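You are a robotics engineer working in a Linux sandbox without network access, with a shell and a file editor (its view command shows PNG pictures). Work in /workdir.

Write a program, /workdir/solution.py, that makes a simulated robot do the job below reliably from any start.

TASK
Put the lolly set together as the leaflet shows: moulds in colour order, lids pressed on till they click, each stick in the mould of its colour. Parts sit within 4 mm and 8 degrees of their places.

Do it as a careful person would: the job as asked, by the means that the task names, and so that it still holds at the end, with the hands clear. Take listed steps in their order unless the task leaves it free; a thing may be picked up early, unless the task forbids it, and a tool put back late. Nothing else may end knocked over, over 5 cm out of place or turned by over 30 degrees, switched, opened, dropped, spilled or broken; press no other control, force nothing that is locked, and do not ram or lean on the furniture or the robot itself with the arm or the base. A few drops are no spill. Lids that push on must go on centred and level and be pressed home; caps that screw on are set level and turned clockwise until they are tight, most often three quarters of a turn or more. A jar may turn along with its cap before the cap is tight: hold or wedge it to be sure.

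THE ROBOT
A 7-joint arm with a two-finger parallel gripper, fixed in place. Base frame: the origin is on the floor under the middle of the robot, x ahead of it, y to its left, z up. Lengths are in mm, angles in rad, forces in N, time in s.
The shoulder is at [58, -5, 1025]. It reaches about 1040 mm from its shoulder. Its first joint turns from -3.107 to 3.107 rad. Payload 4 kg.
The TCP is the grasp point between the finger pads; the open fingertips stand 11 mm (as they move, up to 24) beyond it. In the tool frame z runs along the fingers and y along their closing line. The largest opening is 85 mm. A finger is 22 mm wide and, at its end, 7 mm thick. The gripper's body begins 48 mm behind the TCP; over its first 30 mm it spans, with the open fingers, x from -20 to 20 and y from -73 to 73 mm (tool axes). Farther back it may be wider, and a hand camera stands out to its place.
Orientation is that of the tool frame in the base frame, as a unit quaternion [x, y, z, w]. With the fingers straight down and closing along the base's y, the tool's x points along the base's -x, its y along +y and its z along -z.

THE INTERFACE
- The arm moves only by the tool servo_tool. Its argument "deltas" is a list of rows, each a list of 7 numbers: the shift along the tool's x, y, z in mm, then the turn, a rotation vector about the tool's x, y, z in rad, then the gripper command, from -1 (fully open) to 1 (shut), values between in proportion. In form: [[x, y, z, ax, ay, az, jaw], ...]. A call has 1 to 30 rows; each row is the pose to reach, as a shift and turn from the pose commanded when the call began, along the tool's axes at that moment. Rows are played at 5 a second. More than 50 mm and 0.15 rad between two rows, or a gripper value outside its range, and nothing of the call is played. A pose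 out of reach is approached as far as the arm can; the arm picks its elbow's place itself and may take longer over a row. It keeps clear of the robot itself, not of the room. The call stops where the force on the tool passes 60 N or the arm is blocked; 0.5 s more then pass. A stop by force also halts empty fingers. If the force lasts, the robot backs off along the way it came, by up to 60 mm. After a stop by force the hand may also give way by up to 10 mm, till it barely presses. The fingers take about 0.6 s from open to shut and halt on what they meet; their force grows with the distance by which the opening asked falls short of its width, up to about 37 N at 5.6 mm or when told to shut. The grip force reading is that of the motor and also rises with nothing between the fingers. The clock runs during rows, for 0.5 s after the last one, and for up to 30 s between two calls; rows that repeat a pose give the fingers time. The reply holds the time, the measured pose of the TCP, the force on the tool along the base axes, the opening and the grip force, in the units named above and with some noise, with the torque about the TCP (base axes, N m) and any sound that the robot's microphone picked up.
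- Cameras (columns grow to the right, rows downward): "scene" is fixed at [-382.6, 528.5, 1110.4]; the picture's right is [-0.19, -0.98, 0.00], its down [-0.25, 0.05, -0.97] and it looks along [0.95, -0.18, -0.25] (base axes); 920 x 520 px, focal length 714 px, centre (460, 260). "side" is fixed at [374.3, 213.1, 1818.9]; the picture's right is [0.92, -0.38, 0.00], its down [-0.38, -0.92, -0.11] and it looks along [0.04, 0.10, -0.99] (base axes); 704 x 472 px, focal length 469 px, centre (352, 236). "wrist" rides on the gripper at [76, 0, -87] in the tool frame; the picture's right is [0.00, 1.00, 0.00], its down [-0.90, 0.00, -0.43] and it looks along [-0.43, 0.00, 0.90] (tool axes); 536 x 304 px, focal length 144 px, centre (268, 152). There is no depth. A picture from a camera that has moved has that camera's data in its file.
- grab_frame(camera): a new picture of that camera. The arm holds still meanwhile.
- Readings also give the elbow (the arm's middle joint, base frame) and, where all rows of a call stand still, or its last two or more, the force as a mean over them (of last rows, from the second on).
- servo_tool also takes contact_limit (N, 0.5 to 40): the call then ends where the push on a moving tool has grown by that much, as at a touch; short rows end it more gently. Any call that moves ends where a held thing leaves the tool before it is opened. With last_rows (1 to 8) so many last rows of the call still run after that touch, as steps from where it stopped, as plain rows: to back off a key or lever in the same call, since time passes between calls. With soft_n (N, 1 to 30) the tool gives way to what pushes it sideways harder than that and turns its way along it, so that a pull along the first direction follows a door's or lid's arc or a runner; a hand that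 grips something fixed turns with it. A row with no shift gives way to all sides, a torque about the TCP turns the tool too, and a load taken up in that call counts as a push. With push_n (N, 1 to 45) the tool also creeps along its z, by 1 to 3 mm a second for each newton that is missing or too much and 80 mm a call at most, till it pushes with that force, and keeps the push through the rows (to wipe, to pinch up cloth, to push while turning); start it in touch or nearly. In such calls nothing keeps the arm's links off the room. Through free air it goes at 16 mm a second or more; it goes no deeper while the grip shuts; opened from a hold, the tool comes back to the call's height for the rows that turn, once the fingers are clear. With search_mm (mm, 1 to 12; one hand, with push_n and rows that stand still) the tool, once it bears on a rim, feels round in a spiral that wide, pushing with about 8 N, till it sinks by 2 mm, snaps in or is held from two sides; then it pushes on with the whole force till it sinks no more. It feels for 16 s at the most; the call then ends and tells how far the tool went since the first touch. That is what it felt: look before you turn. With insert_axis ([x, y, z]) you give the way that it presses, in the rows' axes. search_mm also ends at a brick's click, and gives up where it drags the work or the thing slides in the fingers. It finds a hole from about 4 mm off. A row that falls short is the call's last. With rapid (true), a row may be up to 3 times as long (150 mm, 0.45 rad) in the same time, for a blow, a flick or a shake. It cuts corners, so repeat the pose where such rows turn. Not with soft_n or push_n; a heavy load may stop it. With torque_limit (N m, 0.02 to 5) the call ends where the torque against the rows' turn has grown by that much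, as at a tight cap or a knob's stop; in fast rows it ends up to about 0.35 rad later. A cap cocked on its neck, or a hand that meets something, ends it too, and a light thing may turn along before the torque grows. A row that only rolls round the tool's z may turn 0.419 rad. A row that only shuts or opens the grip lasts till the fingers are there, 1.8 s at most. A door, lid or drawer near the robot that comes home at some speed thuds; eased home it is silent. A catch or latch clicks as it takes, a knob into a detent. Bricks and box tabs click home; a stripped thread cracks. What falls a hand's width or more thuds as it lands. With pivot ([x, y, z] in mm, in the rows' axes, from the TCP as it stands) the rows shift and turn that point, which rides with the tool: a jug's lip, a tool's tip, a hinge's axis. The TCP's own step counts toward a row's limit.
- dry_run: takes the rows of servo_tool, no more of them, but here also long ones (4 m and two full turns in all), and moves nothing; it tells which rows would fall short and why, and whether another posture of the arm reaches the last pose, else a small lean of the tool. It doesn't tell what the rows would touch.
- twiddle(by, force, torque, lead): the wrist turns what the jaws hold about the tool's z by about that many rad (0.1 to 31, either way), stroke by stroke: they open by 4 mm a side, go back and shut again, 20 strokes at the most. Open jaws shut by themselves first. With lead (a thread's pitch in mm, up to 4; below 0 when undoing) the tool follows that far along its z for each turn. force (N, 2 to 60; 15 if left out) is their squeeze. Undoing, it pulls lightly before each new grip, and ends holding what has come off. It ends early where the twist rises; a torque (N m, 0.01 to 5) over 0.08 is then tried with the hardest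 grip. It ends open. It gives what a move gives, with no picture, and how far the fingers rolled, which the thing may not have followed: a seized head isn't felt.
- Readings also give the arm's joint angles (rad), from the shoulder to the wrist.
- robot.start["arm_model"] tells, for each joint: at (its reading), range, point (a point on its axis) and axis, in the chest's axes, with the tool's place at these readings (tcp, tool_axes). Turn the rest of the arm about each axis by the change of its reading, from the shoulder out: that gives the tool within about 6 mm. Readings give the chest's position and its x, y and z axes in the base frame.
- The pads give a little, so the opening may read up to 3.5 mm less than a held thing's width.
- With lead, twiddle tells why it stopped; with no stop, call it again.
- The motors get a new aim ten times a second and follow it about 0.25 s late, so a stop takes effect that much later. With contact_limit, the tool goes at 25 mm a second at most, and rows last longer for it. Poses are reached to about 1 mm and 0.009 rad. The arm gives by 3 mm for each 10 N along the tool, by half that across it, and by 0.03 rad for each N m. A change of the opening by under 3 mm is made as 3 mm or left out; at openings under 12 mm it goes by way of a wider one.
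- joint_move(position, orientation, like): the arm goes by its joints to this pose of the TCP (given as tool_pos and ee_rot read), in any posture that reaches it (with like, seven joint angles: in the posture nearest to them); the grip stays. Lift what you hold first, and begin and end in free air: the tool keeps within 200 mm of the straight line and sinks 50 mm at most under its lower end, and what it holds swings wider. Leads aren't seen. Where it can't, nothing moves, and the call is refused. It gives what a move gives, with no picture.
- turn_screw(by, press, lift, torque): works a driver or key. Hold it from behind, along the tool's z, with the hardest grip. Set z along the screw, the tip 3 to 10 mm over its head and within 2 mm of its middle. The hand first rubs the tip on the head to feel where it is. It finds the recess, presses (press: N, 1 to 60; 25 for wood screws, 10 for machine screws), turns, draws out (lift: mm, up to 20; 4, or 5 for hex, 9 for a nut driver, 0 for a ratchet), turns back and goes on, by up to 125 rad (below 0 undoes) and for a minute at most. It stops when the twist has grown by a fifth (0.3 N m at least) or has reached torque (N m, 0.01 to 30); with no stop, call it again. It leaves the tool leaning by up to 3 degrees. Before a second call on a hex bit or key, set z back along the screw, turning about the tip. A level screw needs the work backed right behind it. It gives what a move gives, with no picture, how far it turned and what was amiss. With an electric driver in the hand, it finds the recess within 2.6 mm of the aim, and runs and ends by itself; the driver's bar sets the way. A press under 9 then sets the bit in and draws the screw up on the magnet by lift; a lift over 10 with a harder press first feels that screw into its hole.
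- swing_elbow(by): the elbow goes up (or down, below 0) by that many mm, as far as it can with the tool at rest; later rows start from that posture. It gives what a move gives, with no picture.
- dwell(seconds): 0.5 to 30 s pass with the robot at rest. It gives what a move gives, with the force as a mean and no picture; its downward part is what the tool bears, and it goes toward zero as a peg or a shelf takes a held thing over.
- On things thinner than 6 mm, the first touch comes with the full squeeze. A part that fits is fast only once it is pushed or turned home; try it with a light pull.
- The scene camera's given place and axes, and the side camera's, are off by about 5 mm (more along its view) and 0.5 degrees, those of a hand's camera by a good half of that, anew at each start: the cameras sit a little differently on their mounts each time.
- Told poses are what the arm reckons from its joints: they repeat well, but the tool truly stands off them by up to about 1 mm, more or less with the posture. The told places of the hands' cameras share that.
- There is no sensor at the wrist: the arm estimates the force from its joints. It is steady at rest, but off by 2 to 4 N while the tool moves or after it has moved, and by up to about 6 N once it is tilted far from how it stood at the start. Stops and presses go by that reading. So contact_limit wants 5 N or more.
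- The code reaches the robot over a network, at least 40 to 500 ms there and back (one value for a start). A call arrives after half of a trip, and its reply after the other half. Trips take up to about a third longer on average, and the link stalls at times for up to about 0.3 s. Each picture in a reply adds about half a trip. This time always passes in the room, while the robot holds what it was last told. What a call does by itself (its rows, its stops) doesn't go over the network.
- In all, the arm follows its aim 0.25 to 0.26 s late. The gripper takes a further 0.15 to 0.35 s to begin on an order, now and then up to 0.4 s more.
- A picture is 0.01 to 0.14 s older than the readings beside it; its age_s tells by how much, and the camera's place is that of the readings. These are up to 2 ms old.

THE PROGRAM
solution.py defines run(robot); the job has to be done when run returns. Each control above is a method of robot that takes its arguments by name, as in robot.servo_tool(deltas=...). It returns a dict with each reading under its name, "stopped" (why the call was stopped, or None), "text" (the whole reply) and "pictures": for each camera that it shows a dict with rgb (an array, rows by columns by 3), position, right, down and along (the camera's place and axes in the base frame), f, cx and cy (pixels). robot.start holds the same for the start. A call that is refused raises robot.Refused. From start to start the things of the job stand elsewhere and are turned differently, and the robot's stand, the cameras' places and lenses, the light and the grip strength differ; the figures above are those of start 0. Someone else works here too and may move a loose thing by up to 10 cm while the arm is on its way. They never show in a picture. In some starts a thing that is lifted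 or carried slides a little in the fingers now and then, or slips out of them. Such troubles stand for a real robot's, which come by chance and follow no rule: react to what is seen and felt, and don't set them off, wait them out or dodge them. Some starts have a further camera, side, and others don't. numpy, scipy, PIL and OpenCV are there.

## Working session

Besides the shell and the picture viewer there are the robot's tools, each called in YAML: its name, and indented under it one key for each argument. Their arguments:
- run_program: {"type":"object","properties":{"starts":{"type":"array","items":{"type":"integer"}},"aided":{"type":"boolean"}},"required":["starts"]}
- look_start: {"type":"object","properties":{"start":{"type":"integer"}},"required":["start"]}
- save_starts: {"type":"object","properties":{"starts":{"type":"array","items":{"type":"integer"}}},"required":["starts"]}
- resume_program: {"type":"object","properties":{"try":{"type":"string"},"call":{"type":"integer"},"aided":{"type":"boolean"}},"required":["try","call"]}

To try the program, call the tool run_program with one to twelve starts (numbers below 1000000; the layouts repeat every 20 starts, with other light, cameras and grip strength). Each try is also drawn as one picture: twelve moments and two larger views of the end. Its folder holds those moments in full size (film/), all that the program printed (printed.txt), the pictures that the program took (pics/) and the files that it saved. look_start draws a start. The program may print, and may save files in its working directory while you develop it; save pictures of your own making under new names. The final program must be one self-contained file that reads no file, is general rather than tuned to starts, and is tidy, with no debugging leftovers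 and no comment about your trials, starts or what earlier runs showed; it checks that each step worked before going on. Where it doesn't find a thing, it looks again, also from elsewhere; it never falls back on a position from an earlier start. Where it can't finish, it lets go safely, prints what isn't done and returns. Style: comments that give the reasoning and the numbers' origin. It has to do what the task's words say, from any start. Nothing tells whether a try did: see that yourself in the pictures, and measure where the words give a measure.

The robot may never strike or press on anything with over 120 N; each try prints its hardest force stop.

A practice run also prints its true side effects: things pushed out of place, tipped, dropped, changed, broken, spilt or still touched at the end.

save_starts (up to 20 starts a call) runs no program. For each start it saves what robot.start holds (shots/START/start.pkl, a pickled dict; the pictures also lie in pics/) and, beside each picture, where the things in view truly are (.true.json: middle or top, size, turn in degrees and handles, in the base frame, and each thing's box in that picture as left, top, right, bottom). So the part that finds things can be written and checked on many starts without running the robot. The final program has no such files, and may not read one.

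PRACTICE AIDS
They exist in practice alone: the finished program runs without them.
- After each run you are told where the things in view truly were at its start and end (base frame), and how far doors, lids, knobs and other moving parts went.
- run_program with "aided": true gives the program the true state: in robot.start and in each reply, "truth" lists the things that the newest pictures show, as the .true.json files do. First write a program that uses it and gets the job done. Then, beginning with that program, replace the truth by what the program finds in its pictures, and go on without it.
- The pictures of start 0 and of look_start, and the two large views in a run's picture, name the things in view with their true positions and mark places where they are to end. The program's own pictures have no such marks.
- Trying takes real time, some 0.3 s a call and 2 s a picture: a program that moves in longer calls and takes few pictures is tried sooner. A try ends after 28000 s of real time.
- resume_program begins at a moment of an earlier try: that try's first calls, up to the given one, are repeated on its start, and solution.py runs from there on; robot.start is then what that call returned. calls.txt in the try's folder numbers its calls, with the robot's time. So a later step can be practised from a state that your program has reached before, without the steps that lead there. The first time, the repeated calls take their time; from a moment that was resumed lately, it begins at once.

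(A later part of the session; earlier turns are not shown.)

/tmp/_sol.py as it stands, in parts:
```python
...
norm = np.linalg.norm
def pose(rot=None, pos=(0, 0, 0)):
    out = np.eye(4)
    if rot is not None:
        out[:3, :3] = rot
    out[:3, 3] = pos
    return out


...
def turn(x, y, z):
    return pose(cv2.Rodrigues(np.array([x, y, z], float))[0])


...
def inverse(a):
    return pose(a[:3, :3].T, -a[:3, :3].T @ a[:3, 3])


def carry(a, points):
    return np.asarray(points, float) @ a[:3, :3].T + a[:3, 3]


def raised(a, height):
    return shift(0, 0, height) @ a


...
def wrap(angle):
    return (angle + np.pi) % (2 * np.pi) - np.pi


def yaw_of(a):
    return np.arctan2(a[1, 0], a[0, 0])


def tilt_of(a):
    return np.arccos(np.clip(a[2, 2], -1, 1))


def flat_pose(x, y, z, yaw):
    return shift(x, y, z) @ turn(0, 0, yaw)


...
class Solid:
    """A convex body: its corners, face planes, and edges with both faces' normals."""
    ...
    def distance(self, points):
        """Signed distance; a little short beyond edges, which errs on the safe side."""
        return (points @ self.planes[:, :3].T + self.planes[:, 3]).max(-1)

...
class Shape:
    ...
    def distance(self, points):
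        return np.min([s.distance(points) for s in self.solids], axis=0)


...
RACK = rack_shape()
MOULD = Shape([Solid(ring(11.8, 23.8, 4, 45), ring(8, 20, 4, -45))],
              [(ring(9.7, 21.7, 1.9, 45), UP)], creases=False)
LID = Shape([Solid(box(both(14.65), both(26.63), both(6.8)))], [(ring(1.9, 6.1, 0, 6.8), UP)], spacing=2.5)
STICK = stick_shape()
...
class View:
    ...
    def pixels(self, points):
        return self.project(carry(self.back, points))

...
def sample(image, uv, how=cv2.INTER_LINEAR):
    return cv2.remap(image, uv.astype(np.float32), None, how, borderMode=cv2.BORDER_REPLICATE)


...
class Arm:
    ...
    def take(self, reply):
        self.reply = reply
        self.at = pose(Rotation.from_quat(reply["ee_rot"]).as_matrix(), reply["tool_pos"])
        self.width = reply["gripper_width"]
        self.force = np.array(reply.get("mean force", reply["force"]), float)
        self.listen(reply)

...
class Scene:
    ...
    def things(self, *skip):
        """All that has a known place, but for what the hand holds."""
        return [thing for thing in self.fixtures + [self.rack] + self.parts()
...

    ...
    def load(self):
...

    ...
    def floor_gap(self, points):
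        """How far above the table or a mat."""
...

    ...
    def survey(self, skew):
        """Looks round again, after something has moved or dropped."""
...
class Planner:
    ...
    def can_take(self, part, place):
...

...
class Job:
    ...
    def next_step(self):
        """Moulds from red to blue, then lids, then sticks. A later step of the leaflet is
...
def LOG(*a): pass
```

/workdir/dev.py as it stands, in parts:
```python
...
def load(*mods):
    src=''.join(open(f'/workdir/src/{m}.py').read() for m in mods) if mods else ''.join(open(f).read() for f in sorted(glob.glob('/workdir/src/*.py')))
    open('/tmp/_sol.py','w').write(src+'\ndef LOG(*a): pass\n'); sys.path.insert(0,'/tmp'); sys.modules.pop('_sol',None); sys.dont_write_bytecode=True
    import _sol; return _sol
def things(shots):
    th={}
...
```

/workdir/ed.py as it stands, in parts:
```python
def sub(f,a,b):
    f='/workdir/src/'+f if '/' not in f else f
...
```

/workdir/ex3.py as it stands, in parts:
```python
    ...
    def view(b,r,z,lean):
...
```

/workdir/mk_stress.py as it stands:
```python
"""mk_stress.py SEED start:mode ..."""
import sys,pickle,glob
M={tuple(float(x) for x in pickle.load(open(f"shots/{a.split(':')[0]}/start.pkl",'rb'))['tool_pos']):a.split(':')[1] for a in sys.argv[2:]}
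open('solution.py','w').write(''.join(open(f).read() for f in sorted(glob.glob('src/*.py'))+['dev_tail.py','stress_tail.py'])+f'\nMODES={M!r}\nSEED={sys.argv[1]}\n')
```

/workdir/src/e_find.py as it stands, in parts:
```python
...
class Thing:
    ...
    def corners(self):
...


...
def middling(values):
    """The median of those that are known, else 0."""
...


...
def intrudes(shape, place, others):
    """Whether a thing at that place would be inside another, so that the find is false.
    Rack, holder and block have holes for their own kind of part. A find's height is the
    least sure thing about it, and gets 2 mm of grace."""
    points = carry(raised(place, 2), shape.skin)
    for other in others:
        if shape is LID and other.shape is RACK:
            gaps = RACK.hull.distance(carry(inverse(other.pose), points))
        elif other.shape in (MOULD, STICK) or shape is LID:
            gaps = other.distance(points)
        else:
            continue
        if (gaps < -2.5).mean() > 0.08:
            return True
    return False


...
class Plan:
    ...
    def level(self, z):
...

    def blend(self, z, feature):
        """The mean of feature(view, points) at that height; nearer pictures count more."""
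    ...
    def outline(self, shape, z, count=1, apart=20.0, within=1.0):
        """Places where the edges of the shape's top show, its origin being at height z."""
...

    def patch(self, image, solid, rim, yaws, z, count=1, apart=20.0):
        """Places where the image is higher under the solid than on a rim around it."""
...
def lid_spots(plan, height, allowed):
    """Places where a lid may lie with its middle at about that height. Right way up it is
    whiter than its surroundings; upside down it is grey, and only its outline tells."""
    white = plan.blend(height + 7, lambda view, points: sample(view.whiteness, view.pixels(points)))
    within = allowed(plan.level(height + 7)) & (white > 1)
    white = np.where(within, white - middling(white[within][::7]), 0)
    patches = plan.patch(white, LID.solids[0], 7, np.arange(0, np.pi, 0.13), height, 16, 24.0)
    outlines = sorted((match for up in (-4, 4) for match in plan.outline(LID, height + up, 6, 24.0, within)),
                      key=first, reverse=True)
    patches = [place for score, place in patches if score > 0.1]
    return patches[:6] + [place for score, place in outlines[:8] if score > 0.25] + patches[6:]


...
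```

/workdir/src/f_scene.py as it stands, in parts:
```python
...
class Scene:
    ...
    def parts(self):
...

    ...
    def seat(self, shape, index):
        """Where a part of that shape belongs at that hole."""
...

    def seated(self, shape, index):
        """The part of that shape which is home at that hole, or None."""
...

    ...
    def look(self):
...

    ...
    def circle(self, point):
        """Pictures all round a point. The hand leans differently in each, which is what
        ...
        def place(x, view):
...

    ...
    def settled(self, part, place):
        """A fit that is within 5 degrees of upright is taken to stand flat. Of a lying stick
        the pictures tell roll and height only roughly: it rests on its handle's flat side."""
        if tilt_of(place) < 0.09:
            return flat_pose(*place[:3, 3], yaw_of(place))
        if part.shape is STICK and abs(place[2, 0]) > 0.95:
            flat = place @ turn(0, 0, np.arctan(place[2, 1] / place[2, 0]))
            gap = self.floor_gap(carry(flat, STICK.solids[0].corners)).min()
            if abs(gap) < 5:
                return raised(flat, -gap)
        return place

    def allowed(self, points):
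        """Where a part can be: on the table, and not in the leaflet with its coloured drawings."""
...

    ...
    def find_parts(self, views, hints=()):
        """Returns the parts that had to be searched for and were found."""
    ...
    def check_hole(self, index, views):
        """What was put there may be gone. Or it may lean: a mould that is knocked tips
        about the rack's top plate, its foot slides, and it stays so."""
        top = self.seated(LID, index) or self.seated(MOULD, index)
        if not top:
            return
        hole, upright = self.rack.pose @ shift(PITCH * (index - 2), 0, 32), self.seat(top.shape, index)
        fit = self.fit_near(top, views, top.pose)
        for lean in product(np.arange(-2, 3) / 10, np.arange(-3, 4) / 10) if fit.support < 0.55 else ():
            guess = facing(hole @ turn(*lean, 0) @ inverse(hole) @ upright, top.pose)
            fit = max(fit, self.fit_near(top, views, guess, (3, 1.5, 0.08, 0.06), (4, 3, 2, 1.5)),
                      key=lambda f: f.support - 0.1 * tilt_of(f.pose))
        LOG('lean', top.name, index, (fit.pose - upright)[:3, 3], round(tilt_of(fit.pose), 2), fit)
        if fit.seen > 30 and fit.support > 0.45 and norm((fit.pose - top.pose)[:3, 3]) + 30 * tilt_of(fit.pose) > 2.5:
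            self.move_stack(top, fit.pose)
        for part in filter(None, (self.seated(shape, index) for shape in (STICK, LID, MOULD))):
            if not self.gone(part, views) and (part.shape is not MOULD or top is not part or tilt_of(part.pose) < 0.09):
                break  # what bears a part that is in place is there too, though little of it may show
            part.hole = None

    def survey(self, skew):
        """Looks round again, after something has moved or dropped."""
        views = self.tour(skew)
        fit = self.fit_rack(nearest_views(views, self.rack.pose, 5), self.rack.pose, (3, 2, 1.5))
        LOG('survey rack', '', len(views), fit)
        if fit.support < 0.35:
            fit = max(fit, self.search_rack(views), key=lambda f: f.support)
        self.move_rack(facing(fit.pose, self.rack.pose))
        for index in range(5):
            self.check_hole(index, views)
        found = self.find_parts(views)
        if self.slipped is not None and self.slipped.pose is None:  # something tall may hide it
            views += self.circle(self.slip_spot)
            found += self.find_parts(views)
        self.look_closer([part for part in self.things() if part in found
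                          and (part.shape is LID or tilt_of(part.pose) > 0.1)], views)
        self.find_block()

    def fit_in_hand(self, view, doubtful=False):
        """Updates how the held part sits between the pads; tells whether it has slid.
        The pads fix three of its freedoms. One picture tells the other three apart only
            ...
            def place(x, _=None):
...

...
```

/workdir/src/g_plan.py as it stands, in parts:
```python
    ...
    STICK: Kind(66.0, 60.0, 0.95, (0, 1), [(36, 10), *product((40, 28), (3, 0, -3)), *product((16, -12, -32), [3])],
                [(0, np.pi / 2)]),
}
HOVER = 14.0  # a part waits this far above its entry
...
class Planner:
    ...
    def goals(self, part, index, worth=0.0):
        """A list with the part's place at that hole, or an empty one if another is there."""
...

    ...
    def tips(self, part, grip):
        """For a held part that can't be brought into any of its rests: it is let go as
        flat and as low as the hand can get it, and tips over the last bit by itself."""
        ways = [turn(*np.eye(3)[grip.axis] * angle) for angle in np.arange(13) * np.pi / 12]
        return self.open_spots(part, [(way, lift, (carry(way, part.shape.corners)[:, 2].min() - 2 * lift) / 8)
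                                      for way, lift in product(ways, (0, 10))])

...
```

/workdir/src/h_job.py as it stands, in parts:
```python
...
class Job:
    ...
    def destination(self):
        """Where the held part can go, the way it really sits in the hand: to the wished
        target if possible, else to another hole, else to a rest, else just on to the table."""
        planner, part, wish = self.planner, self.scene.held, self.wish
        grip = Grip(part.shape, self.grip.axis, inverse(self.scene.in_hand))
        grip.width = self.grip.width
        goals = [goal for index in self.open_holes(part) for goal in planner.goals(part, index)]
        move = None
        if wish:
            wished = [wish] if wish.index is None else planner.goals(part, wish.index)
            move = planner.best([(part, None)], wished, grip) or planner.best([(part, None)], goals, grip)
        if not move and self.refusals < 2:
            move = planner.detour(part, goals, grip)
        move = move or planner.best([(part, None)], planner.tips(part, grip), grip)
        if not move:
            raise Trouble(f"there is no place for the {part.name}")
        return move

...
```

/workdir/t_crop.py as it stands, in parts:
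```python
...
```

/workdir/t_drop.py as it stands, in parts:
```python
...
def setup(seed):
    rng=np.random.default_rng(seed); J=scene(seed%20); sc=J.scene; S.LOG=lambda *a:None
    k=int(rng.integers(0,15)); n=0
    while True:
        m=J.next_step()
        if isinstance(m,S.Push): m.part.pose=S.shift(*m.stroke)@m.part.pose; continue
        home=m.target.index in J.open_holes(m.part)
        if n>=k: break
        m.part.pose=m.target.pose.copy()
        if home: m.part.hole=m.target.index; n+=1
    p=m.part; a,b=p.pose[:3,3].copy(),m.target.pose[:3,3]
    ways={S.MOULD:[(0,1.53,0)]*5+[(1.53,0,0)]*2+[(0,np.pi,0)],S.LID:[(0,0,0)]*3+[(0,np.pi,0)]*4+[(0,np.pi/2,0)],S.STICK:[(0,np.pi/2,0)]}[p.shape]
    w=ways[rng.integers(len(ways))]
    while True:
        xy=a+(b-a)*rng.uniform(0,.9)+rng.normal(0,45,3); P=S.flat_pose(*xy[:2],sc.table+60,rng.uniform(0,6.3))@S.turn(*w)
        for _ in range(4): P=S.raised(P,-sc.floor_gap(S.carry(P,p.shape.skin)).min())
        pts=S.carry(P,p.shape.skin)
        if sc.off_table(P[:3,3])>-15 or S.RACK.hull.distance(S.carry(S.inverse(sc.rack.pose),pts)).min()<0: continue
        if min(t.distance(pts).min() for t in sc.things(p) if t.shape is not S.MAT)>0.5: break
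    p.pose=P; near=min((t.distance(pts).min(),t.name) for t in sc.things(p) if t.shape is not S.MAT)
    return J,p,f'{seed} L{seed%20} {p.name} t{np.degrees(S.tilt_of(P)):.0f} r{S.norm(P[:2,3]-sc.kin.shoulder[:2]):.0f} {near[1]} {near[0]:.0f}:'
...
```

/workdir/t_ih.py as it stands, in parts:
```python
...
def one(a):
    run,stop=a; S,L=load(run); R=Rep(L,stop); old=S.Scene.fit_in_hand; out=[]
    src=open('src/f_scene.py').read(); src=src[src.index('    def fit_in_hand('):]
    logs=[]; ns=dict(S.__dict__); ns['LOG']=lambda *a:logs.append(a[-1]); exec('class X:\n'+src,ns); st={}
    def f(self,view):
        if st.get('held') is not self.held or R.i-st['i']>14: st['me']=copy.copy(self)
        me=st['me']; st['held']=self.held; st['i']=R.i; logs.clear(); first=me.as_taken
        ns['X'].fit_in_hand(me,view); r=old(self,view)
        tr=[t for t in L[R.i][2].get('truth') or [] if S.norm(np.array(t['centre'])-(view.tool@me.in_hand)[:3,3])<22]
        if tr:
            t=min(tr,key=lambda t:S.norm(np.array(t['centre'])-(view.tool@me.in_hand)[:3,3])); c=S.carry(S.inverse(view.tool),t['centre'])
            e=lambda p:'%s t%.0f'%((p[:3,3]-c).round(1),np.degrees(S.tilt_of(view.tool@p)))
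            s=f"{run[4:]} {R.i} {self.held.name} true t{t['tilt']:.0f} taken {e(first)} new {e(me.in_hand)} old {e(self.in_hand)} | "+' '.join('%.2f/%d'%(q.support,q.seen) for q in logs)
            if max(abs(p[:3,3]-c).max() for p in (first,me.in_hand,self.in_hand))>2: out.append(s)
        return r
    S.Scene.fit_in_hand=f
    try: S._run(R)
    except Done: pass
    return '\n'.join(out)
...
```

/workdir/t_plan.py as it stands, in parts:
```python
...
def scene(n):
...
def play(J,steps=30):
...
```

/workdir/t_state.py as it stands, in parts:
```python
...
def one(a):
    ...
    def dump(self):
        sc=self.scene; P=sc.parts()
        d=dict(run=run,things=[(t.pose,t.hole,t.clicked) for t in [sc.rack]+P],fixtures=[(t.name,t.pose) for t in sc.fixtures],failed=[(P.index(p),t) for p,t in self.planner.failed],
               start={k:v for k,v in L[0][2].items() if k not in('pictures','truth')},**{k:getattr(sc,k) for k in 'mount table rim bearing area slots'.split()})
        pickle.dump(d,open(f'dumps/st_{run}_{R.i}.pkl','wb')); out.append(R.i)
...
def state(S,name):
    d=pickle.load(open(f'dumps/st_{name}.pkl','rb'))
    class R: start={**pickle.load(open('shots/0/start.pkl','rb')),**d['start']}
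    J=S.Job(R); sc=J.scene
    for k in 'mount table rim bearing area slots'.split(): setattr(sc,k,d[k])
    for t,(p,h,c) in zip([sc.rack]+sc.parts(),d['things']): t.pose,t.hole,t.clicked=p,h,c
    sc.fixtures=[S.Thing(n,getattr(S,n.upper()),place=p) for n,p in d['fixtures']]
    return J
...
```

```bash
cd /workdir; python t_crop.py 029_start221 405 435 645 40 762; cp v/a.jpg v/1.jpg; python t_crop.py 029_start423 479 510 633 361 746; cp v/a.jpg v/2.jpg; python t_crop.py 029_start726 353 384 527 400 840; cp v/a.jpg v/3.jpg; python t_crop.py 029_start827 643 705 520 135 758; cp v/a.jpg v/4.jpg; python -c "
import cv2,numpy as np
cv2.imwrite('v/a.jpg',np.vstack([cv2.imread(f'v/{k}.jpg') for k in (1,2,3,4)]))"; awk 'NR>417 && NR<1141' runs/029_start221/log.txt | grep "lid? \[6[345].\.. *[2-5].\." | cut -c1-110
```

```text
435 [('drip lid', [645.0, 40.0, 762.0], 90, 10.0)]
510 [('blue lolly stick', [633.0, 361.0, 746.0], 90, 76.0)]
384 [('yellow lolly mould', [517.0, 349.0, 796.0], 0, -102.0), ('green lolly mould', [527.0, 400.0, 796.0], 0, 80.0), ('blue lolly mould', [539.0, 451.0, 796.0], 0, 78.0), ('drip lid', [527.0, 400.0, 840.0], 0, 80.0), ('drip lid', [517.0, 349.0, 839.0], 0, 78.0)]
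705 [('orange lolly stick', [520.0, 135.0, 758.0], 90, 92.0)]
```

View /workdir/v/a.jpg

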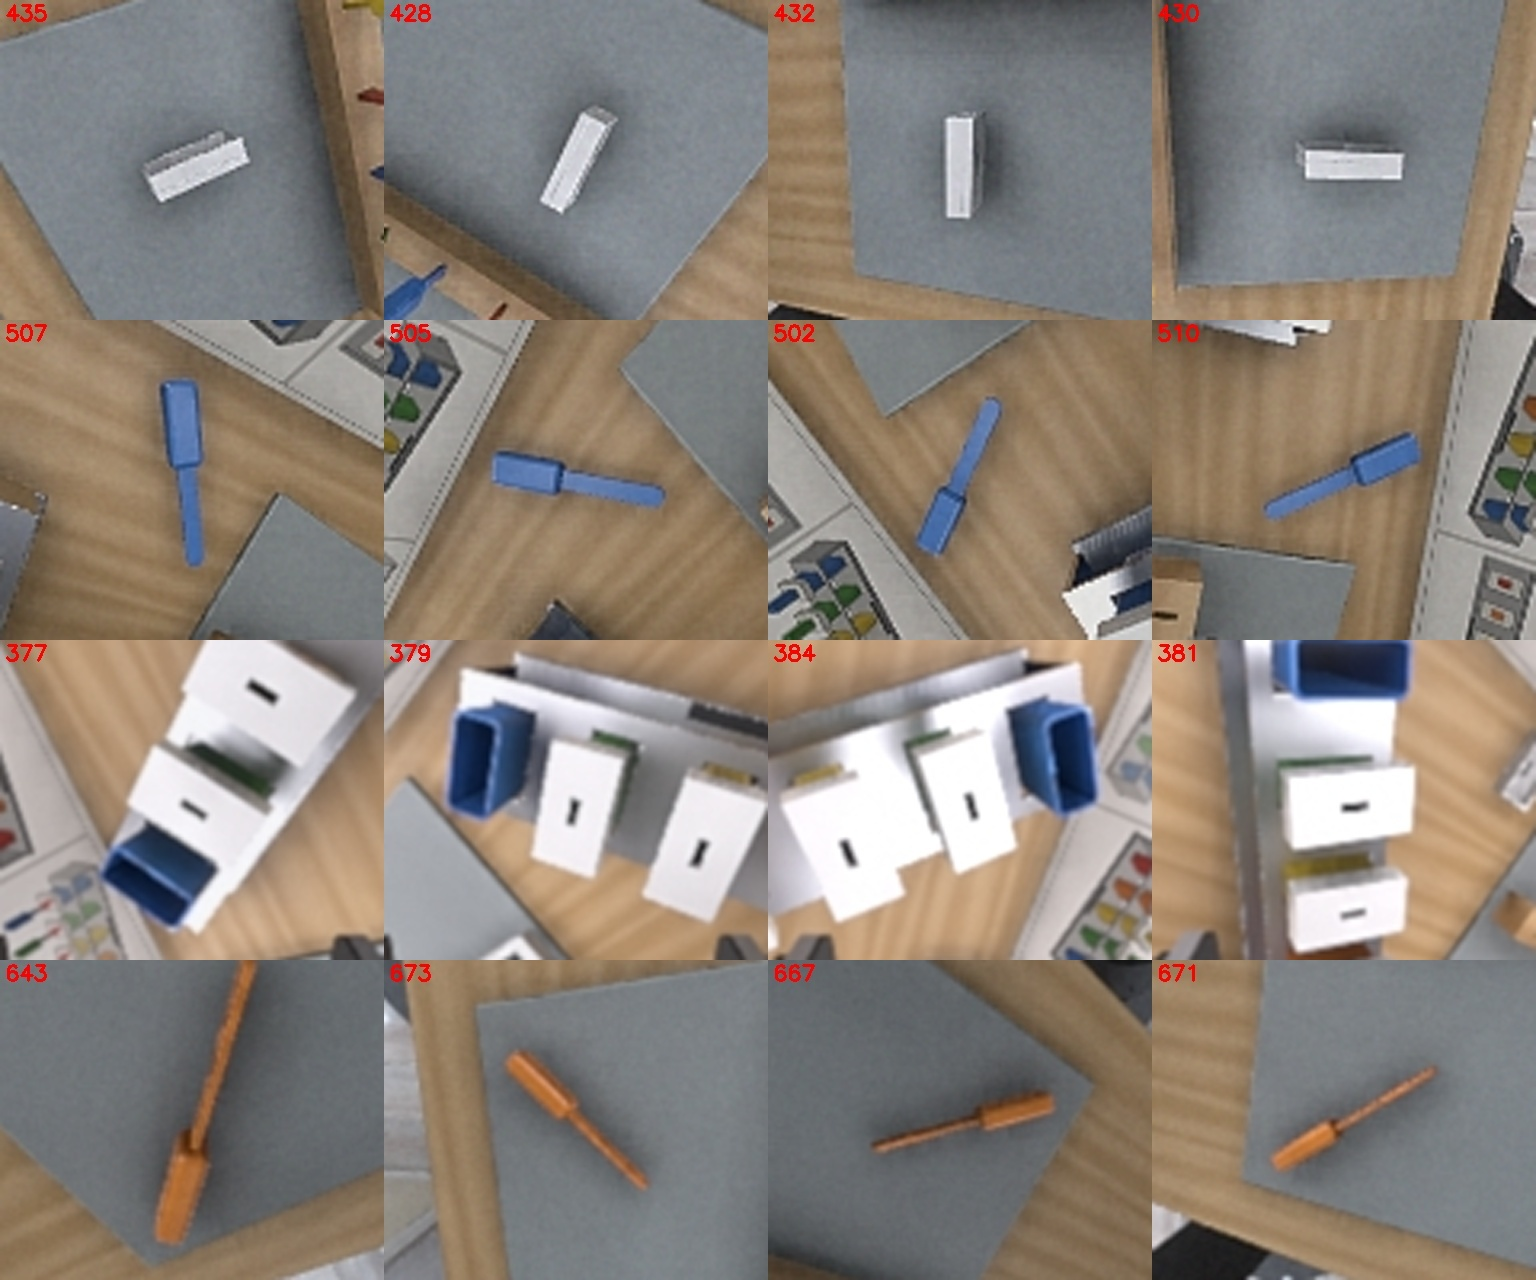

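```bash
cd /workdir; sed -i "s/for k in 'mount table rim bearing area slots'.split()})/for k in 'mount table rim bearing area slots'.split()},wall=sc.kin.wall)/" t_state.py; sed -i "s/^    sc.fixtures=\[S.Thing(n,getattr(S,n.upper()),place=p) for n,p in d\['fixtures'\]\]/&\n    if 'wall' in d: sc.kin.wall=d['wall']/" t_state.py; (timeout 3000 python t_state.py 029_start423:512 029_start827:707 029_start221:404 029_start726:352 > st.txt 2>&1 &); sed -n 464,500p runs/029_start423/log.txt | grep "blue stick" | cut -c1-110 | tail -4; echo; sed -n 605,714p runs/029_start827/log.txt | grep -v "sup 0.[01]\| lean \|gone" | cut -c1-130 | tail -32
```

```text
510 confirm blue stick 12 sup 0.18 seen 56 x [-0.09  0.05 -0.21 -0.01  0.    0.01]
510 confirm blue stick 12 sup 0.02 seen 119 x [ 0.99 -0.15 -0.02  0.    0.01  0.  ]
510 confirm blue stick 12 sup 0.17 seen 106 x [-0.2   0.02  0.12 -0.    0.   -0.01]
510 trouble the blue stick can't be taken

665 survey rack  8 sup 0.52 seen 507 x [-0.1  -0.12  0.24  0.   -0.   -0.   -0.    0.    0.    0.  ]
665 confirm orange stick 8 sup 0.26 seen 165 x [-2.69 -0.76 -0.38 -0.01 -0.   -0.09]
665 confirm green stick 8 sup 0.75 seen 128 x [ 0.27  2.13 -0.14 -0.05  0.    0.01]
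665 confirm green stick 8 sup 0.75 seen 128 x [-0.33  0.24 -0.1  -0.04  0.    0.01]
665 confirm blue stick 8 sup 0.68 seen 133 x [-0.41  0.28  0.23 -0.01 -0.01  0.02]
665 confirm blue stick 8 sup 0.68 seen 133 x [-0.03 -0.39 -0.02 -0.01 -0.01  0.02]
673 confirm green stick 12 sup 0.76 seen 118 x [ 0.97  2.21 -0.38 -0.05 -0.01 -0.  ]
673 confirm green stick 12 sup 0.75 seen 118 x [ 0.71  0.1  -0.29 -0.05 -0.01 -0.01]
673 confirm blue stick 12 sup 0.62 seen 135 x [ 0.19  0.73 -0.79 -0.01 -0.01 -0.02]
673 confirm blue stick 12 sup 0.61 seen 134 x [ 0.49  0.48 -1.01 -0.01 -0.   -0.03]
676 confirm green stick 1 sup 0.83 seen 31 x [-0.82  0.11 -0.57 -0.04 -0.    0.  ]
682 hand green stick sup 0.44 seen 57 x [-0.04  0.03 -0.01 -0.   -0.    0.   -0.  ] | sup 0.44 seen 57 x [-0.04  0.03 -0.01 -0.   
682 hand green stick sup 0.44 seen 57 x [-0.04  0.03 -0.01 -0.   -0.    0.   -0.  ] | sup 0.44 seen 56 x [-0.07  0.01  0.01 -0.   
682 hand green stick sup 0.44 seen 57 x [-0.04  0.03 -0.01 -0.   -0.    0.   -0.  ] | sup 0.45 seen 56 x [-0.17  0.01 -0.08 -0.   
682 hand green stick sup 0.44 seen 57 x [-0.04  0.03 -0.01 -0.   -0.    0.   -0.  ] | sup 0.34 seen 48 x [-0.   -0.03 -0.01 -0.   
684 hand green stick sup 0.50 seen 56 x [ 0.17  0.07  0.21 -0.   -0.01  0.    0.08] | sup 0.50 seen 56 x [ 0.18  0.03  0.22  0.   
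684 hand green stick sup 0.50 seen 56 x [ 0.17  0.07  0.21 -0.   -0.01  0.    0.08] | sup 0.54 seen 56 x [-0.06  0.01  0.01  0.   
684 rack  1 sup 0.71 seen 127 x [ 0.13  0.46 -0.79  0.   -0.    0.   -0.   -0.    0.    0.  ]
684 base lid 1 sup 0.86 seen 59 x [-0.05  0.13 -0.03 -0.   -0.    0.  ]
686 insert green stick (0, 0) -1.5 [0.3 1.5 0.3] 0.0
689 confirm green stick 1 sup 0.86 seen 30 x [ 0.31 -0.21 -0.25 -0.01 -0.01  0.  ]
692 confirm blue stick 1 sup 0.79 seen 35 x [-1.43  0.06 -0.13 -0.01 -0.01  0.01]
698 hand blue stick sup 0.53 seen 56 x [ 0.04  0.01  0.11  0.   -0.    0.    0.04] | sup 0.53 seen 56 x [ 0.04  0.01  0.11  0.   -
698 hand blue stick sup 0.53 seen 56 x [ 0.04  0.01  0.11  0.   -0.    0.    0.04] | sup 0.53 seen 57 x [-0.06  0.01  0.    0.   -
700 hand blue stick sup 0.65 seen 56 x [ 0.06  0.05  0.13 -0.   -0.    0.    0.05] | sup 0.67 seen 56 x [ 0.02  0.04  0.08 -0.   -
700 hand blue stick sup 0.65 seen 56 x [ 0.06  0.05  0.13 -0.   -0.    0.    0.05] | sup 0.65 seen 57 x [-0.06  0.    0.   -0.   -
700 rack  1 sup 0.57 seen 114 x [ 0.44  0.01 -0.06  0.01 -0.    0.   -0.    0.    0.    0.  ]
700 base lid 1 sup 0.82 seen 58 x [-0.13 -0.11 -0.02 -0.   -0.   -0.01]
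702 insert blue stick (0, 0) -1.4 [ 0.7 -0.8  0. ] 0.0
705 confirm blue stick 1 sup 0.94 seen 30 x [ 0.2   0.1  -0.52 -0.02 -0.   -0.  ]
705 trouble the orange stick can't be taken
726 survey rack  8 sup 0.60 seen 420 x [ 0.11  0.06  0.24 -0.    0.   -0.   -0.    0.    0.   -0.  ]
```

```bash
cd /workdir; sed -n 607,660p runs/029_start827/log.txt | grep "orange" | grep -v "sup 0.[01].* x \[[^|]*$" | cut -c1-200 | tail -16; sleep 400; cat st.txt
```

```text
629 confirm orange stick 1 sup 0.69 seen 89 x [ 0.34 -0.18  0.69 -0.02  0.01  0.  ]
635 hand orange stick sup 0.55 seen 100 x [-0.45  0.09 -0.43 -0.    0.02 -0.   -0.15] | sup 0.55 seen 100 x [-0.45  0.09 -0.43 -0.    0.02 -0.   -0.15]
635 hand orange stick sup 0.55 seen 100 x [-0.45  0.09 -0.43 -0.    0.02 -0.   -0.15] | sup 0.66 seen 100 x [-0.04 -0.04 -0.02  0.    0.05 -0.   -1.85]
638 hand orange stick sup 0.48 seen 100 x [-0.41 -0.12 -0.48  0.    0.02 -0.   -0.21] | sup 0.61 seen 100 x [-0.09 -0.13 -0.23  0.    0.02 -0.   -0.09]
638 hand orange stick sup 0.61 seen 100 x [-0.09 -0.13 -0.23  0.    0.02 -0.   -0.09] | sup 0.62 seen 100 x [ 0.1  -0.04 -0.04  0.    0.01 -0.   -0.37]
640 insert orange stick (0, 0) 6.5 [ 2.3 -0.9  0.5] 20.0
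643 trouble the orange stick does not sit as it should
('029_start423', [35, 69, 86, 105, 122, 139, 176, 220, 240, 263, 311, 331, 377, 397, 415, 433, 449, 466, 510])
```

```bash
cd /workdir; python - <<'E'
import pickle,numpy as np
L=pickle.load(open('runs/029_start827/log.pkl','rb'))
for i in range(627,645):
    r=L[i][2]; print(i,L[i][0],r.get('tool_pos'),r.get('gripper_width'),[(t['centre'],t['tilt'],t['yaw']) for t in r.get('truth') or [] if t['name']=='orange lolly stick'])
E
cat > t_q.py <<'E'
import numpy as np,dev
from t_state import state
S=dev.load(); J=state(S,'029_start423_510'); sc,P=J.scene,J.planner
p=sc.sticks[4]; print(p.pose, sc.table)
print('floor',sc.floor_gap(S.carry(p.pose,S.STICK.solids[0].corners)).min(), 'take',P.can_take(p,p.pose))
for t in sc.things(p): print(t.name,t.distance(S.carry(p.pose,p.shape.skin)).min().round(),end='; ')
E
timeout 300 python t_q.py; cat st.txt
```

```text
627 servo_tool [596.7, 113.3, 880.1] 37.4 [([579.0, 95.0, 754.0], 90, 24.0)]
628 servo_tool [591.0, 119.5, 819.4] 37.4 [([579.0, 95.0, 754.0], 90, 24.0)]
629 grab_frame None None [([579.0, 95.0, 754.0], 90, 24.0)]
630 servo_tool [591.1, 120.0, 801.9] 37.4 [([579.0, 95.0, 754.0], 90, 24.0)]
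631 servo_tool [591.2, 120.2, 794.3] 37.4 [([579.0, 95.0, 754.0], 90, 24.0)]
632 servo_tool [590.7, 120.3, 774.4] 37.4 [([579.0, 95.0, 754.0], 90, 24.0)]
633 servo_tool [590.7, 120.4, 774.5] 20.2 [([579.0, 95.0, 754.0], 90, 155.0)]
634 servo_tool [590.9, 120.7, 819.9] 20.2 [([579.0, 95.0, 800.0], 91, 76.0)]
635 grab_frame None None [([579.0, 95.0, 799.0], 91, 76.0)]
636 swing_elbow [591.0, 120.5, 819.8] 20.2 [([579.0, 95.0, 799.0], 90, 77.0)]
637 servo_tool [504.7, 128.3, 808.8] 20.2 [([523.0, 134.0, 781.0], 71, 16.0)]
638 grab_frame None None [([523.0, 134.0, 781.0], 71, 16.0)]
639 servo_tool [504.6, 128.7, 801.0] 20.2 [([523.0, 134.0, 773.0], 70, 15.0)]
640 servo_tool [504.7, 128.4, 793.8] 20.2 [([523.0, 134.0, 766.0], 73, 15.0)]
641 servo_tool [504.9, 128.4, 793.9] 36.7 [([520.0, 135.0, 758.0], 90, 92.0)]
642 servo_tool [504.6, 128.1, 838.9] 36.7 [([520.0, 135.0, 758.0], 90, 92.0)]
643 grab_frame None None [([520.0, 135.0, 758.0], 90, 92.0)]
644 dwell [504.5, 128.2, 838.4] 36.7 [([520.0, 135.0, 758.0], 90, 92.0)]
[[ -0.4   -0.88   0.25 632.76]
 [  0.1    0.23   0.97 361.12]
 [ -0.91   0.41   0.   745.2 ]
 [  0.     0.     0.     1.  ]] 739.1351038304273
floor -1.8192361550364922 take None
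leaflet 16.0; mat 23.0; mat 254.0; holder 259.0; block 33.0; rack 50.0; red mould 249.0; orange mould 202.0; yellow mould 154.0; green mould 123.0; blue mould 95.0; red stick 226.0; orange stick 175.0; yellow stick 127.0; green stick 108.0; lid 215.0; lid 113.0; lid 163.0; lid 78.0; lid 87.0; ('029_start423', [35, 69, 86, 105, 122, 139, 176, 220, 240, 263, 311, 331, 377, 397, 415, 433, 449, 466, 510])
```

```bash
cd /workdir; cat > t_q.py <<'E'
from ed import sub
sub('e_find.py','''        elif other.shape in (MOULD, STICK) or shape is LID:
            gaps = other.distance(points)
''','''        elif shape is LID and other.shape is MOULD:  # its top 6 mm go into a lid
            gaps = np.maximum(other.distance(points), carry(inverse(other.pose), points)[:, 2] - 37)
        elif other.shape in (MOULD, STICK) or shape is LID:
            gaps = other.distance(points)
''')
sub('e_find.py','''    """Places where a lid may lie with its middle at about that height. Right way up it is
    whiter than its surroundings; upside down it is grey, and only its outline tells."""
    white = plan.blend(height + 7, lambda view, points: sample(view.whiteness, view.pixels(points)))
    within = allowed(plan.level(height + 7)) & (white > 1)
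    white = np.where(within, white - middling(white[within][::7]), 0)
    patches = plan.patch(white, LID.solids[0], 7, np.arange(0, np.pi, 0.13), height, 16, 24.0)
    outlines = sorted((match for up in (-4, 4) for match in plan.outline(LID, height + up, 6, 24.0, within)),
                      key=first, reverse=True)
    patches = [place for score, place in patches if score > 0.1]
    return patches[:6] + [place for score, place in outlines[:8] if score > 0.25] + patches[6:]
''','''    """Places where a lid may be, if its middle would be at about that height when it lies flat.
    Right way up or on edge it is whiter than its surroundings; upside down it is grey, and
    only its outline tells."""
    within = allowed(plan.level(height + 7))

    def patches(solid, count):
        top = height - 7 + np.ptp(solid.corners[:, 2])
        white = plan.blend(top, lambda view, points: sample(view.whiteness, view.pixels(points)))
        within[white <= 1] = False  # no picture shows that place
        white = np.where(within, white - middling(white[within][::7]), 0)
        matches = plan.patch(white, solid, 7, np.arange(0, np.pi, 0.13), height, count, 24.0)
        return [place for score, place in matches if score > 0.1]

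    flat = patches(LID.solids[0], 16)
    outlines = sorted((match for up in (-4, 4) for match in plan.outline(LID, height + up, 6, 24.0, within)),
                      key=first, reverse=True)
    on_edge = patches(Solid(carry(turn(0, np.pi / 2, 0), LID.corners)), 5)
    return flat[:6] + [place for score, place in outlines[:8] if score > 0.25] + on_edge + flat[6:]
''')
sub('f_scene.py','''        """A fit that is within 5 degrees of upright is taken to stand flat. Of a lying stick
        the pictures tell roll and height only roughly: it rests on its handle's flat side."""
        if tilt_of(place) < 0.09:
            return flat_pose(*place[:3, 3], yaw_of(place))
        if part.shape is STICK and abs(place[2, 0]) > 0.95:
            flat = place @ turn(0, 0, np.arctan(place[2, 1] / place[2, 0]))
''','''        """A fit that is within 5 degrees of upright is taken to stand flat. Of a lying stick
        the pictures tell roll and height only roughly: it rests on a side of its handle."""
        if tilt_of(place) < 0.09:
            return flat_pose(*place[:3, 3], yaw_of(place))
        if part.shape is STICK and abs(place[2, 2]) < 0.3:
            roll = np.arctan2(place[2, 1], place[2, 0])
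            flat = place @ turn(0, 0, wrap(4 * roll) / 4)
''')
sub('g_plan.py','''                [(0, np.pi / 2)]),
}''','''                [(0, np.pi / 2), (np.pi / 2, 0)]),
}''')
sub('g_plan.py','''product(ways, (0, 10))''','''product(ways, (0, 4, 10))''')
sub('h_job.py','''            wished = [wish] if wish.index is None else planner.goals(part, wish.index)
''','''            # If it sits a little higher between the pads than planned, it has to drop that bit.
            wished = ([wish._replace(pose=raised(wish.pose, drop), worth=-drop) for drop in (0, 2, 4)]
                      if wish.index is None else planner.goals(part, wish.index))
''')
E
python t_q.py
cat > t_res.py <<'E'
"""resume(S,run,dump,call,slipped): Job with the new code, in the dumped state; its looks come from the log from that call on"""
import pickle,numpy as np
def resume(S,run,dump,call,slipped=None):
    L=pickle.load(open(f'runs/{run}/log.pkl','rb')); d=pickle.load(open(f'dumps/st_{run}_{dump}.pkl','rb'))
    class R: start=L[0][2]
    J=S.Job(R); sc=J.scene
    for k in 'mount table rim bearing area slots'.split(): setattr(sc,k,d[k])
    for t,(p,h,c) in zip([sc.rack]+sc.parts(),d['things']): t.pose,t.hole,t.clicked=p,h,c
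    sc.fixtures=[S.Thing(n,getattr(S,n.upper()),place=p) for n,p in d['fixtures']]; sc.kin.wall=d.get('wall',sc.kin.wall)
    i=[call]
    def look_from(tool):
        while L[i[0]][0]!='grab_frame':
            J.arm.take(L[i[0]][2]); i[0]+=1
        R.grab_frame=lambda camera,k=i[0]:L[k][2]; i[0]+=1
        return sc.look()
    sc.look_from=look_from; J.L=L
    return J
def show(S,J):
    for p in J.scene.parts():
        if p.hole is None: print('  ',p.name,None if p.pose is None else (p.pose[:3,3].round(1),round(np.degrees(S.tilt_of(p.pose))),p.pose[2,:3].round(2)))
E
cat st.txt
```

```text
('029_start423', [35, 69, 86, 105, 122, 139, 176, 220, 240, 263, 311, 331, 377, 397, 415, 433, 449, 466, 510])
```

```bash
cd /workdir; sleep 240; cat st.txt; ls dumps | grep "029_start\(221\|726\|827\)" | sort -t_ -k3,3 -k4,4n | awk -F_ '{a[$3]=$0} END{for(k in a) print a[k]}'
```

```text
('029_start423', [35, 69, 86, 105, 122, 139, 176, 220, 240, 263, 311, 331, 377, 397, 415, 433, 449, 466, 510])
('029_start827', [44, 88, 104, 122, 138, 157, 173, 189, 211, 240, 285, 309, 354, 372, 391, 411, 432, 448, 465, 490, 509, 529, 551, 567, 583, 625, 673, 689, 705])
('029_start221', [37, 81, 98, 119, 138, 156, 174, 191, 207, 223, 239, 285, 305, 326, 349, 371, 390])
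('029_start726', [46, 63, 107, 124, 142, 161, 179, 196, 212, 228, 250, 272, 318, 338])
st_029_start726_338.pkl
st_029_start827_705.pkl
st_029_start221_390.pkl
```

```bash
cd /workdir; cat > t_q.py <<'E'
import numpy as np,dev,sys,time
from t_res import resume,show
from t_plan import S,play
def lg(*a):
    if a[0]=='lid?' and (a[5]>0.25 or a[6].support>.5): print('   ',*a[:6],round(a[6].support,2))
S.LOG=lg
def one(k):
    t0=time.process_time()
    if k==0:
        J=resume(S,'029_start221',390,405); sc=J.scene; p=[l for l in sc.lids if l.hole is None]; print(len(p)); p=p[0]
    if k==1:
        J=resume(S,'029_start726',338,353); sc=J.scene; p=J.next_step().part
    if k==2:
        J=resume(S,'029_start423',466,479); sc=J.scene; p=sc.sticks[4]
    if k==3:
        J=resume(S,'029_start827',705,705); sc=J.scene; show(S,J); p=sc.sticks[1]
    p.pose=None; sc.slipped,sc.slip_spot=p,np.array(J.L[{0:403,1:351,2:477,3:640}[k]][2]['tool_pos'])
    sc.survey(0); show(S,J); print(k,'cpu',time.process_time()-t0)
    J.press_with_fingertips=lambda lid:print('PRESS')
    print(k,play(J,12),flush=True)
for k in sys.argv[1:]: one(int(k))
E
(timeout 560 python t_q.py 0 2 > o1.txt 2>&1 &); timeout 560 python t_q.py 1 3; sleep 20; cat o1.txt
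```

```text
Traceback (most recent call last):
  File "/workdir/t_q.py", line 21, in <module>
    for k in sys.argv[1:]: one(int(k))
                           ~~~^^^^^^^^
  File "/workdir/t_q.py", line 12, in one
    J=resume(S,'029_start726',338,353); sc=J.scene; p=J.next_step().part
  File "/workdir/t_res.py", line 6, in resume
    J=S.Job(R); sc=J.scene
      ^^^^^
AttributeError: module '_sol' has no attribute 'Job'
```

```bash
cd /workdir; python - <<'E'
s=open('dev.py').read()
s=s.replace("open('/tmp/_sol.py','w').write(src+'\\ndef LOG(*a): pass\\n');","open(f'/tmp/_s{os.getpid()}','w').write(src+'\\ndef LOG(*a): pass\\n'); os.replace(f'/tmp/_s{os.getpid()}','/tmp/_sol.py');")
open('dev.py','w').write(s)
E
timeout 560 python t_q.py 1 3; cat o1.txt
```

```text
    lid? [508.86 377.82 746.47] -> [506.54 379.95 761.75] 45 0 0.52
    lid? [508.86 275.32 812.47] -> [507.47 273.77 805.15] 174 0 0.5
    lid? [501.36 417.82 812.47] -> [503.66 414.36 812.8 ] 33 0.27 0.32
    lid? [521.36 402.82 816.47] -> [520.75 400.48 820.74] 14 0.3 0.34
    lid? [518.86 347.82 848.47] -> [517.06 349.47 839.1 ] 1 0.68 0.79
    lid? [506.36 300.32 848.47] -> [506.45 297.82 839.3 ] 1 0.62 0.73
    lid? [573.86 437.82 750.47] -> [570.22 433.   768.29] 82 0 0.7
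    lid? [563.86 395.32 750.47] -> [560.71 397.97 751.02] 86 0 0.82
    lid? [531.36 385.32 750.47] -> [530.39 385.32 746.27] 180 0 1.0
    lid? [521.36 375.32 816.47] -> [525.24 375.06 816.03] 52 0.33 0.39
    lid? [521.36 395.32 812.47] -> [518.63 394.76 826.8 ] 90 0.33 0.38
    lid? [533.86 420.32 812.47] -> [535.72 422.26 818.25] 129 0.35 0.41
    lid? [498.86 327.82 812.47] -> [505.37 325.35 802.64] 168 0 0.55
    lid? [503.86 300.32 848.47] -> [506.04 297.49 839.05] 4 0.72 0.82
    lid? [523.86 400.32 848.47] -> [527.05 400.48 840.16] 1 0 0.77
    lid? [493.86 252.82 848.47] -> [496.87 246.2  839.17] 0 0.8 0.9
   green mould None
   red stick (array([714.4, 187.9, 800.5]), 0, array([0., 0., 1.]))
   orange stick (array([813.6,  88.5, 799.8]), 0, array([0., 0., 1.]))
   yellow stick (array([681. , 221.2, 800.4]), 0, array([0., 0., 1.]))
   green stick (array([782. , 120.3, 799.9]), 0, array([0., 0., 1.]))
   blue stick (array([747.4, 154.7, 800.3]), 0, array([0., 0., 1.]))
   lid (array([496.9, 246.2, 839.2]), 0, array([0., 0., 1.]))
   lid (array([697.1, 344.3, 747.4]), 170, array([ 0.16, -0.07, -0.99]))
1 cpu 55.494972325999996
1  <the green mould can't be found> left 8 worst 0s
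   orange stick (array([521.7, 135.5, 759.7]), 91, array([ 0.05, -1.  , -0.02]))
   orange stick (array([520.9, 135.5, 757.6]), 90, array([-0.,  1., -0.]))
3 cpu 10.679946059000002
3  [S1x0>0 to None t90 s1.8 g8] [S1x32>32 to None t90 s2.5 g8] S1x45>45(s4.0 g8 a280) left 0 worst 11s
1
    lid? [478.88 196.31 750.9 ] -> [475.23 198.89 764.6 ] 137 0 0.55
    lid? [646.38  38.81 750.9 ] -> [645.33  39.1  762.32] 88 0.66 0.86
    lid? [436.38 173.81 750.9 ] -> [435.06 179.17 751.23] 164 0 0.61
    lid? [663.88 926.31 750.9 ] -> [662.33 926.13 750.72] 18 0.23 0.96
    lid? [653.88 878.81 750.9 ] -> [653.02 879.28 751.82] 20 0.28 0.98
    lid? [645.33  39.1  762.32] -> [645.04  39.44 761.48] 90 0.62 0.8
    lid? [438.88 178.81 746.9 ] -> [434.66 178.11 745.18] 178 0 0.52
    lid? [613.88 271.31 750.9 ] -> [609.99 280.49 746.11] 86 0 0.59
    lid? [663.88 926.31 750.9 ] -> [662.33 926.13 750.72] 18 0.23 0.96
    lid? [653.88 878.81 750.9 ] -> [653.02 879.28 751.82] 20 0.28 0.98
    lid? [528.88 228.81 750.9 ] -> [526.54 230.99 750.75] 169 0 0.55
   red stick (array([715.6, 115.9, 799.9]), 0, array([0., 0., 1.]))
   orange stick (array([814.9,  15.9, 800.3]), 0, array([0., 0., 1.]))
   yellow stick (array([682.3, 149.7, 799.7]), 0, array([0., 0., 1.]))
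   green stick (array([780.7,  50.2, 799.8]), 0, array([0., 0., 1.]))
   blue stick (array([748.8,  82.5, 799.9]), 0, array([0., 0., 1.]))
   lid (array([645. ,  39.4, 761.5]), 90, array([ 1.  , -0.01, -0.01]))
0 cpu 23.927161487
0  [Ly32>43 to None t15 s1.9 g8]...... left 0 worst 3s
   blue stick (array([632.8, 361.1, 744.7]), 90, array([-1., -0.,  0.]))
2 cpu 9.925116646
2  [S4y0>0 to None t90 s1.0 g8] [S4y45>45 to None t0 s2.5 g8]. left 0 worst 13s
```

```bash
cd /workdir; cat > t_q2.py <<'E'
from ed import sub
sub('e_find.py','''    for other in others:
        if shape is LID and other.shape is RACK:
''','''    for other in others:
        if other.shape is shape and norm((other.pose - place)[:3, 3]) < 8:
            return True
        if shape is LID and other.shape is RACK:
''')
sub('f_scene.py','''        about the rack's top plate, its foot slides, and it stays so."""
        top = self.seated(LID, index) or self.seated(MOULD, index)
        if not top:
            return
''','''        about the rack's top plate, its foot slides, and it stays so. Under a lid that has
        dropped on it, there is no telling."""
        top = self.seated(LID, index) or self.seated(MOULD, index)
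        if not top or any(thing.shape is LID and thing.hole is None
                          and thing.distance(self.seat(LID, index)[:3, 3]) < 15 for thing in self.things()):
            return
''')
sub('f_scene.py','''        for index in range(5):
            self.check_hole(index, views)
        found = self.find_parts(views)
        if self.slipped is not None and self.slipped.pose is None:  # something tall may hide it
            views += self.circle(self.slip_spot)
            found += self.find_parts(views)
''','''        found = self.find_parts(views)
        if self.slipped is not None and self.slipped.pose is None:  # something tall may hide it
            views += self.circle(self.slip_spot)
            found += self.find_parts(views)
        holes = [part.hole for part in self.parts()]
        for index in range(5):
            self.check_hole(index, views)
        if holes != [part.hole for part in self.parts()]:
            found += self.find_parts(views)
''')
E
python t_q2.py; timeout 560 python t_q.py 1 | grep -v "^   .* stick"
```

```text
    lid? [508.86 275.32 812.47] -> [507.47 273.77 805.15] 174 0 0.5
    lid? [501.36 422.82 812.47] -> [504.51 418.91 813.12] 34 0.28 0.34
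    lid? [533.86 425.32 816.47] -> [533.28 425.58 819.83] 154 0.28 0.37
    lid? [518.86 347.82 848.47] -> [517.06 349.47 839.1 ] 1 0 0.79
    lid? [506.36 300.32 848.47] -> [506.45 297.82 839.3 ] 1 0 0.73
    lid? [493.86 247.82 848.47] -> [497.06 246.08 839.27] 0 0 0.91
    lid? [528.86 397.82 848.47] -> [526.98 400.41 840.35] 1 0.74 0.87
    lid? [493.86 350.32 848.47] -> [501.07 353.1  838.68] 176 0.3 0.39
    lid? [526.98 400.41 840.35] -> [527.05 400.5  840.16] 1 0.68 0.76
    lid? [573.86 437.82 750.47] -> [570.22 433.   768.29] 82 0 0.7
    lid? [563.86 395.32 750.47] -> [560.71 397.97 751.02] 86 0 0.82
   lid (array([527. , 400.5, 840.2]), 0, array([0., 0., 1.]))
   lid (array([697.1, 344.3, 747.4]), 170, array([ 0.16, -0.07, -0.99]))
1 cpu 53.512283704000005
PRESS
1  [Lx10>0 to None t180 s-2.5 g8] [Ly45>45 to None t90 s-0.5 g8] [Ly38>37 to None t15 s2.3 g8]...... left 0 worst 67s
```

```bash
cd /workdir; sed -i 's/S.STICK:\[(0,np.pi\/2,0)\]}/S.STICK:[(0,np.pi\/2,0)]*5+[(np.pi\/2,0,0)]}/' t_drop.py; python mk_final.py; python mk_stress.py 11 120:drop 322:drop 524:drop 928:drop 1231:drop 1332:drop 1433:drop 1736:drop; (timeout 7000 python t_drop.py 100 180 > drop4.txt 2>&1 &)
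```

```text
unused {'run': 2372}
2379 lines
```

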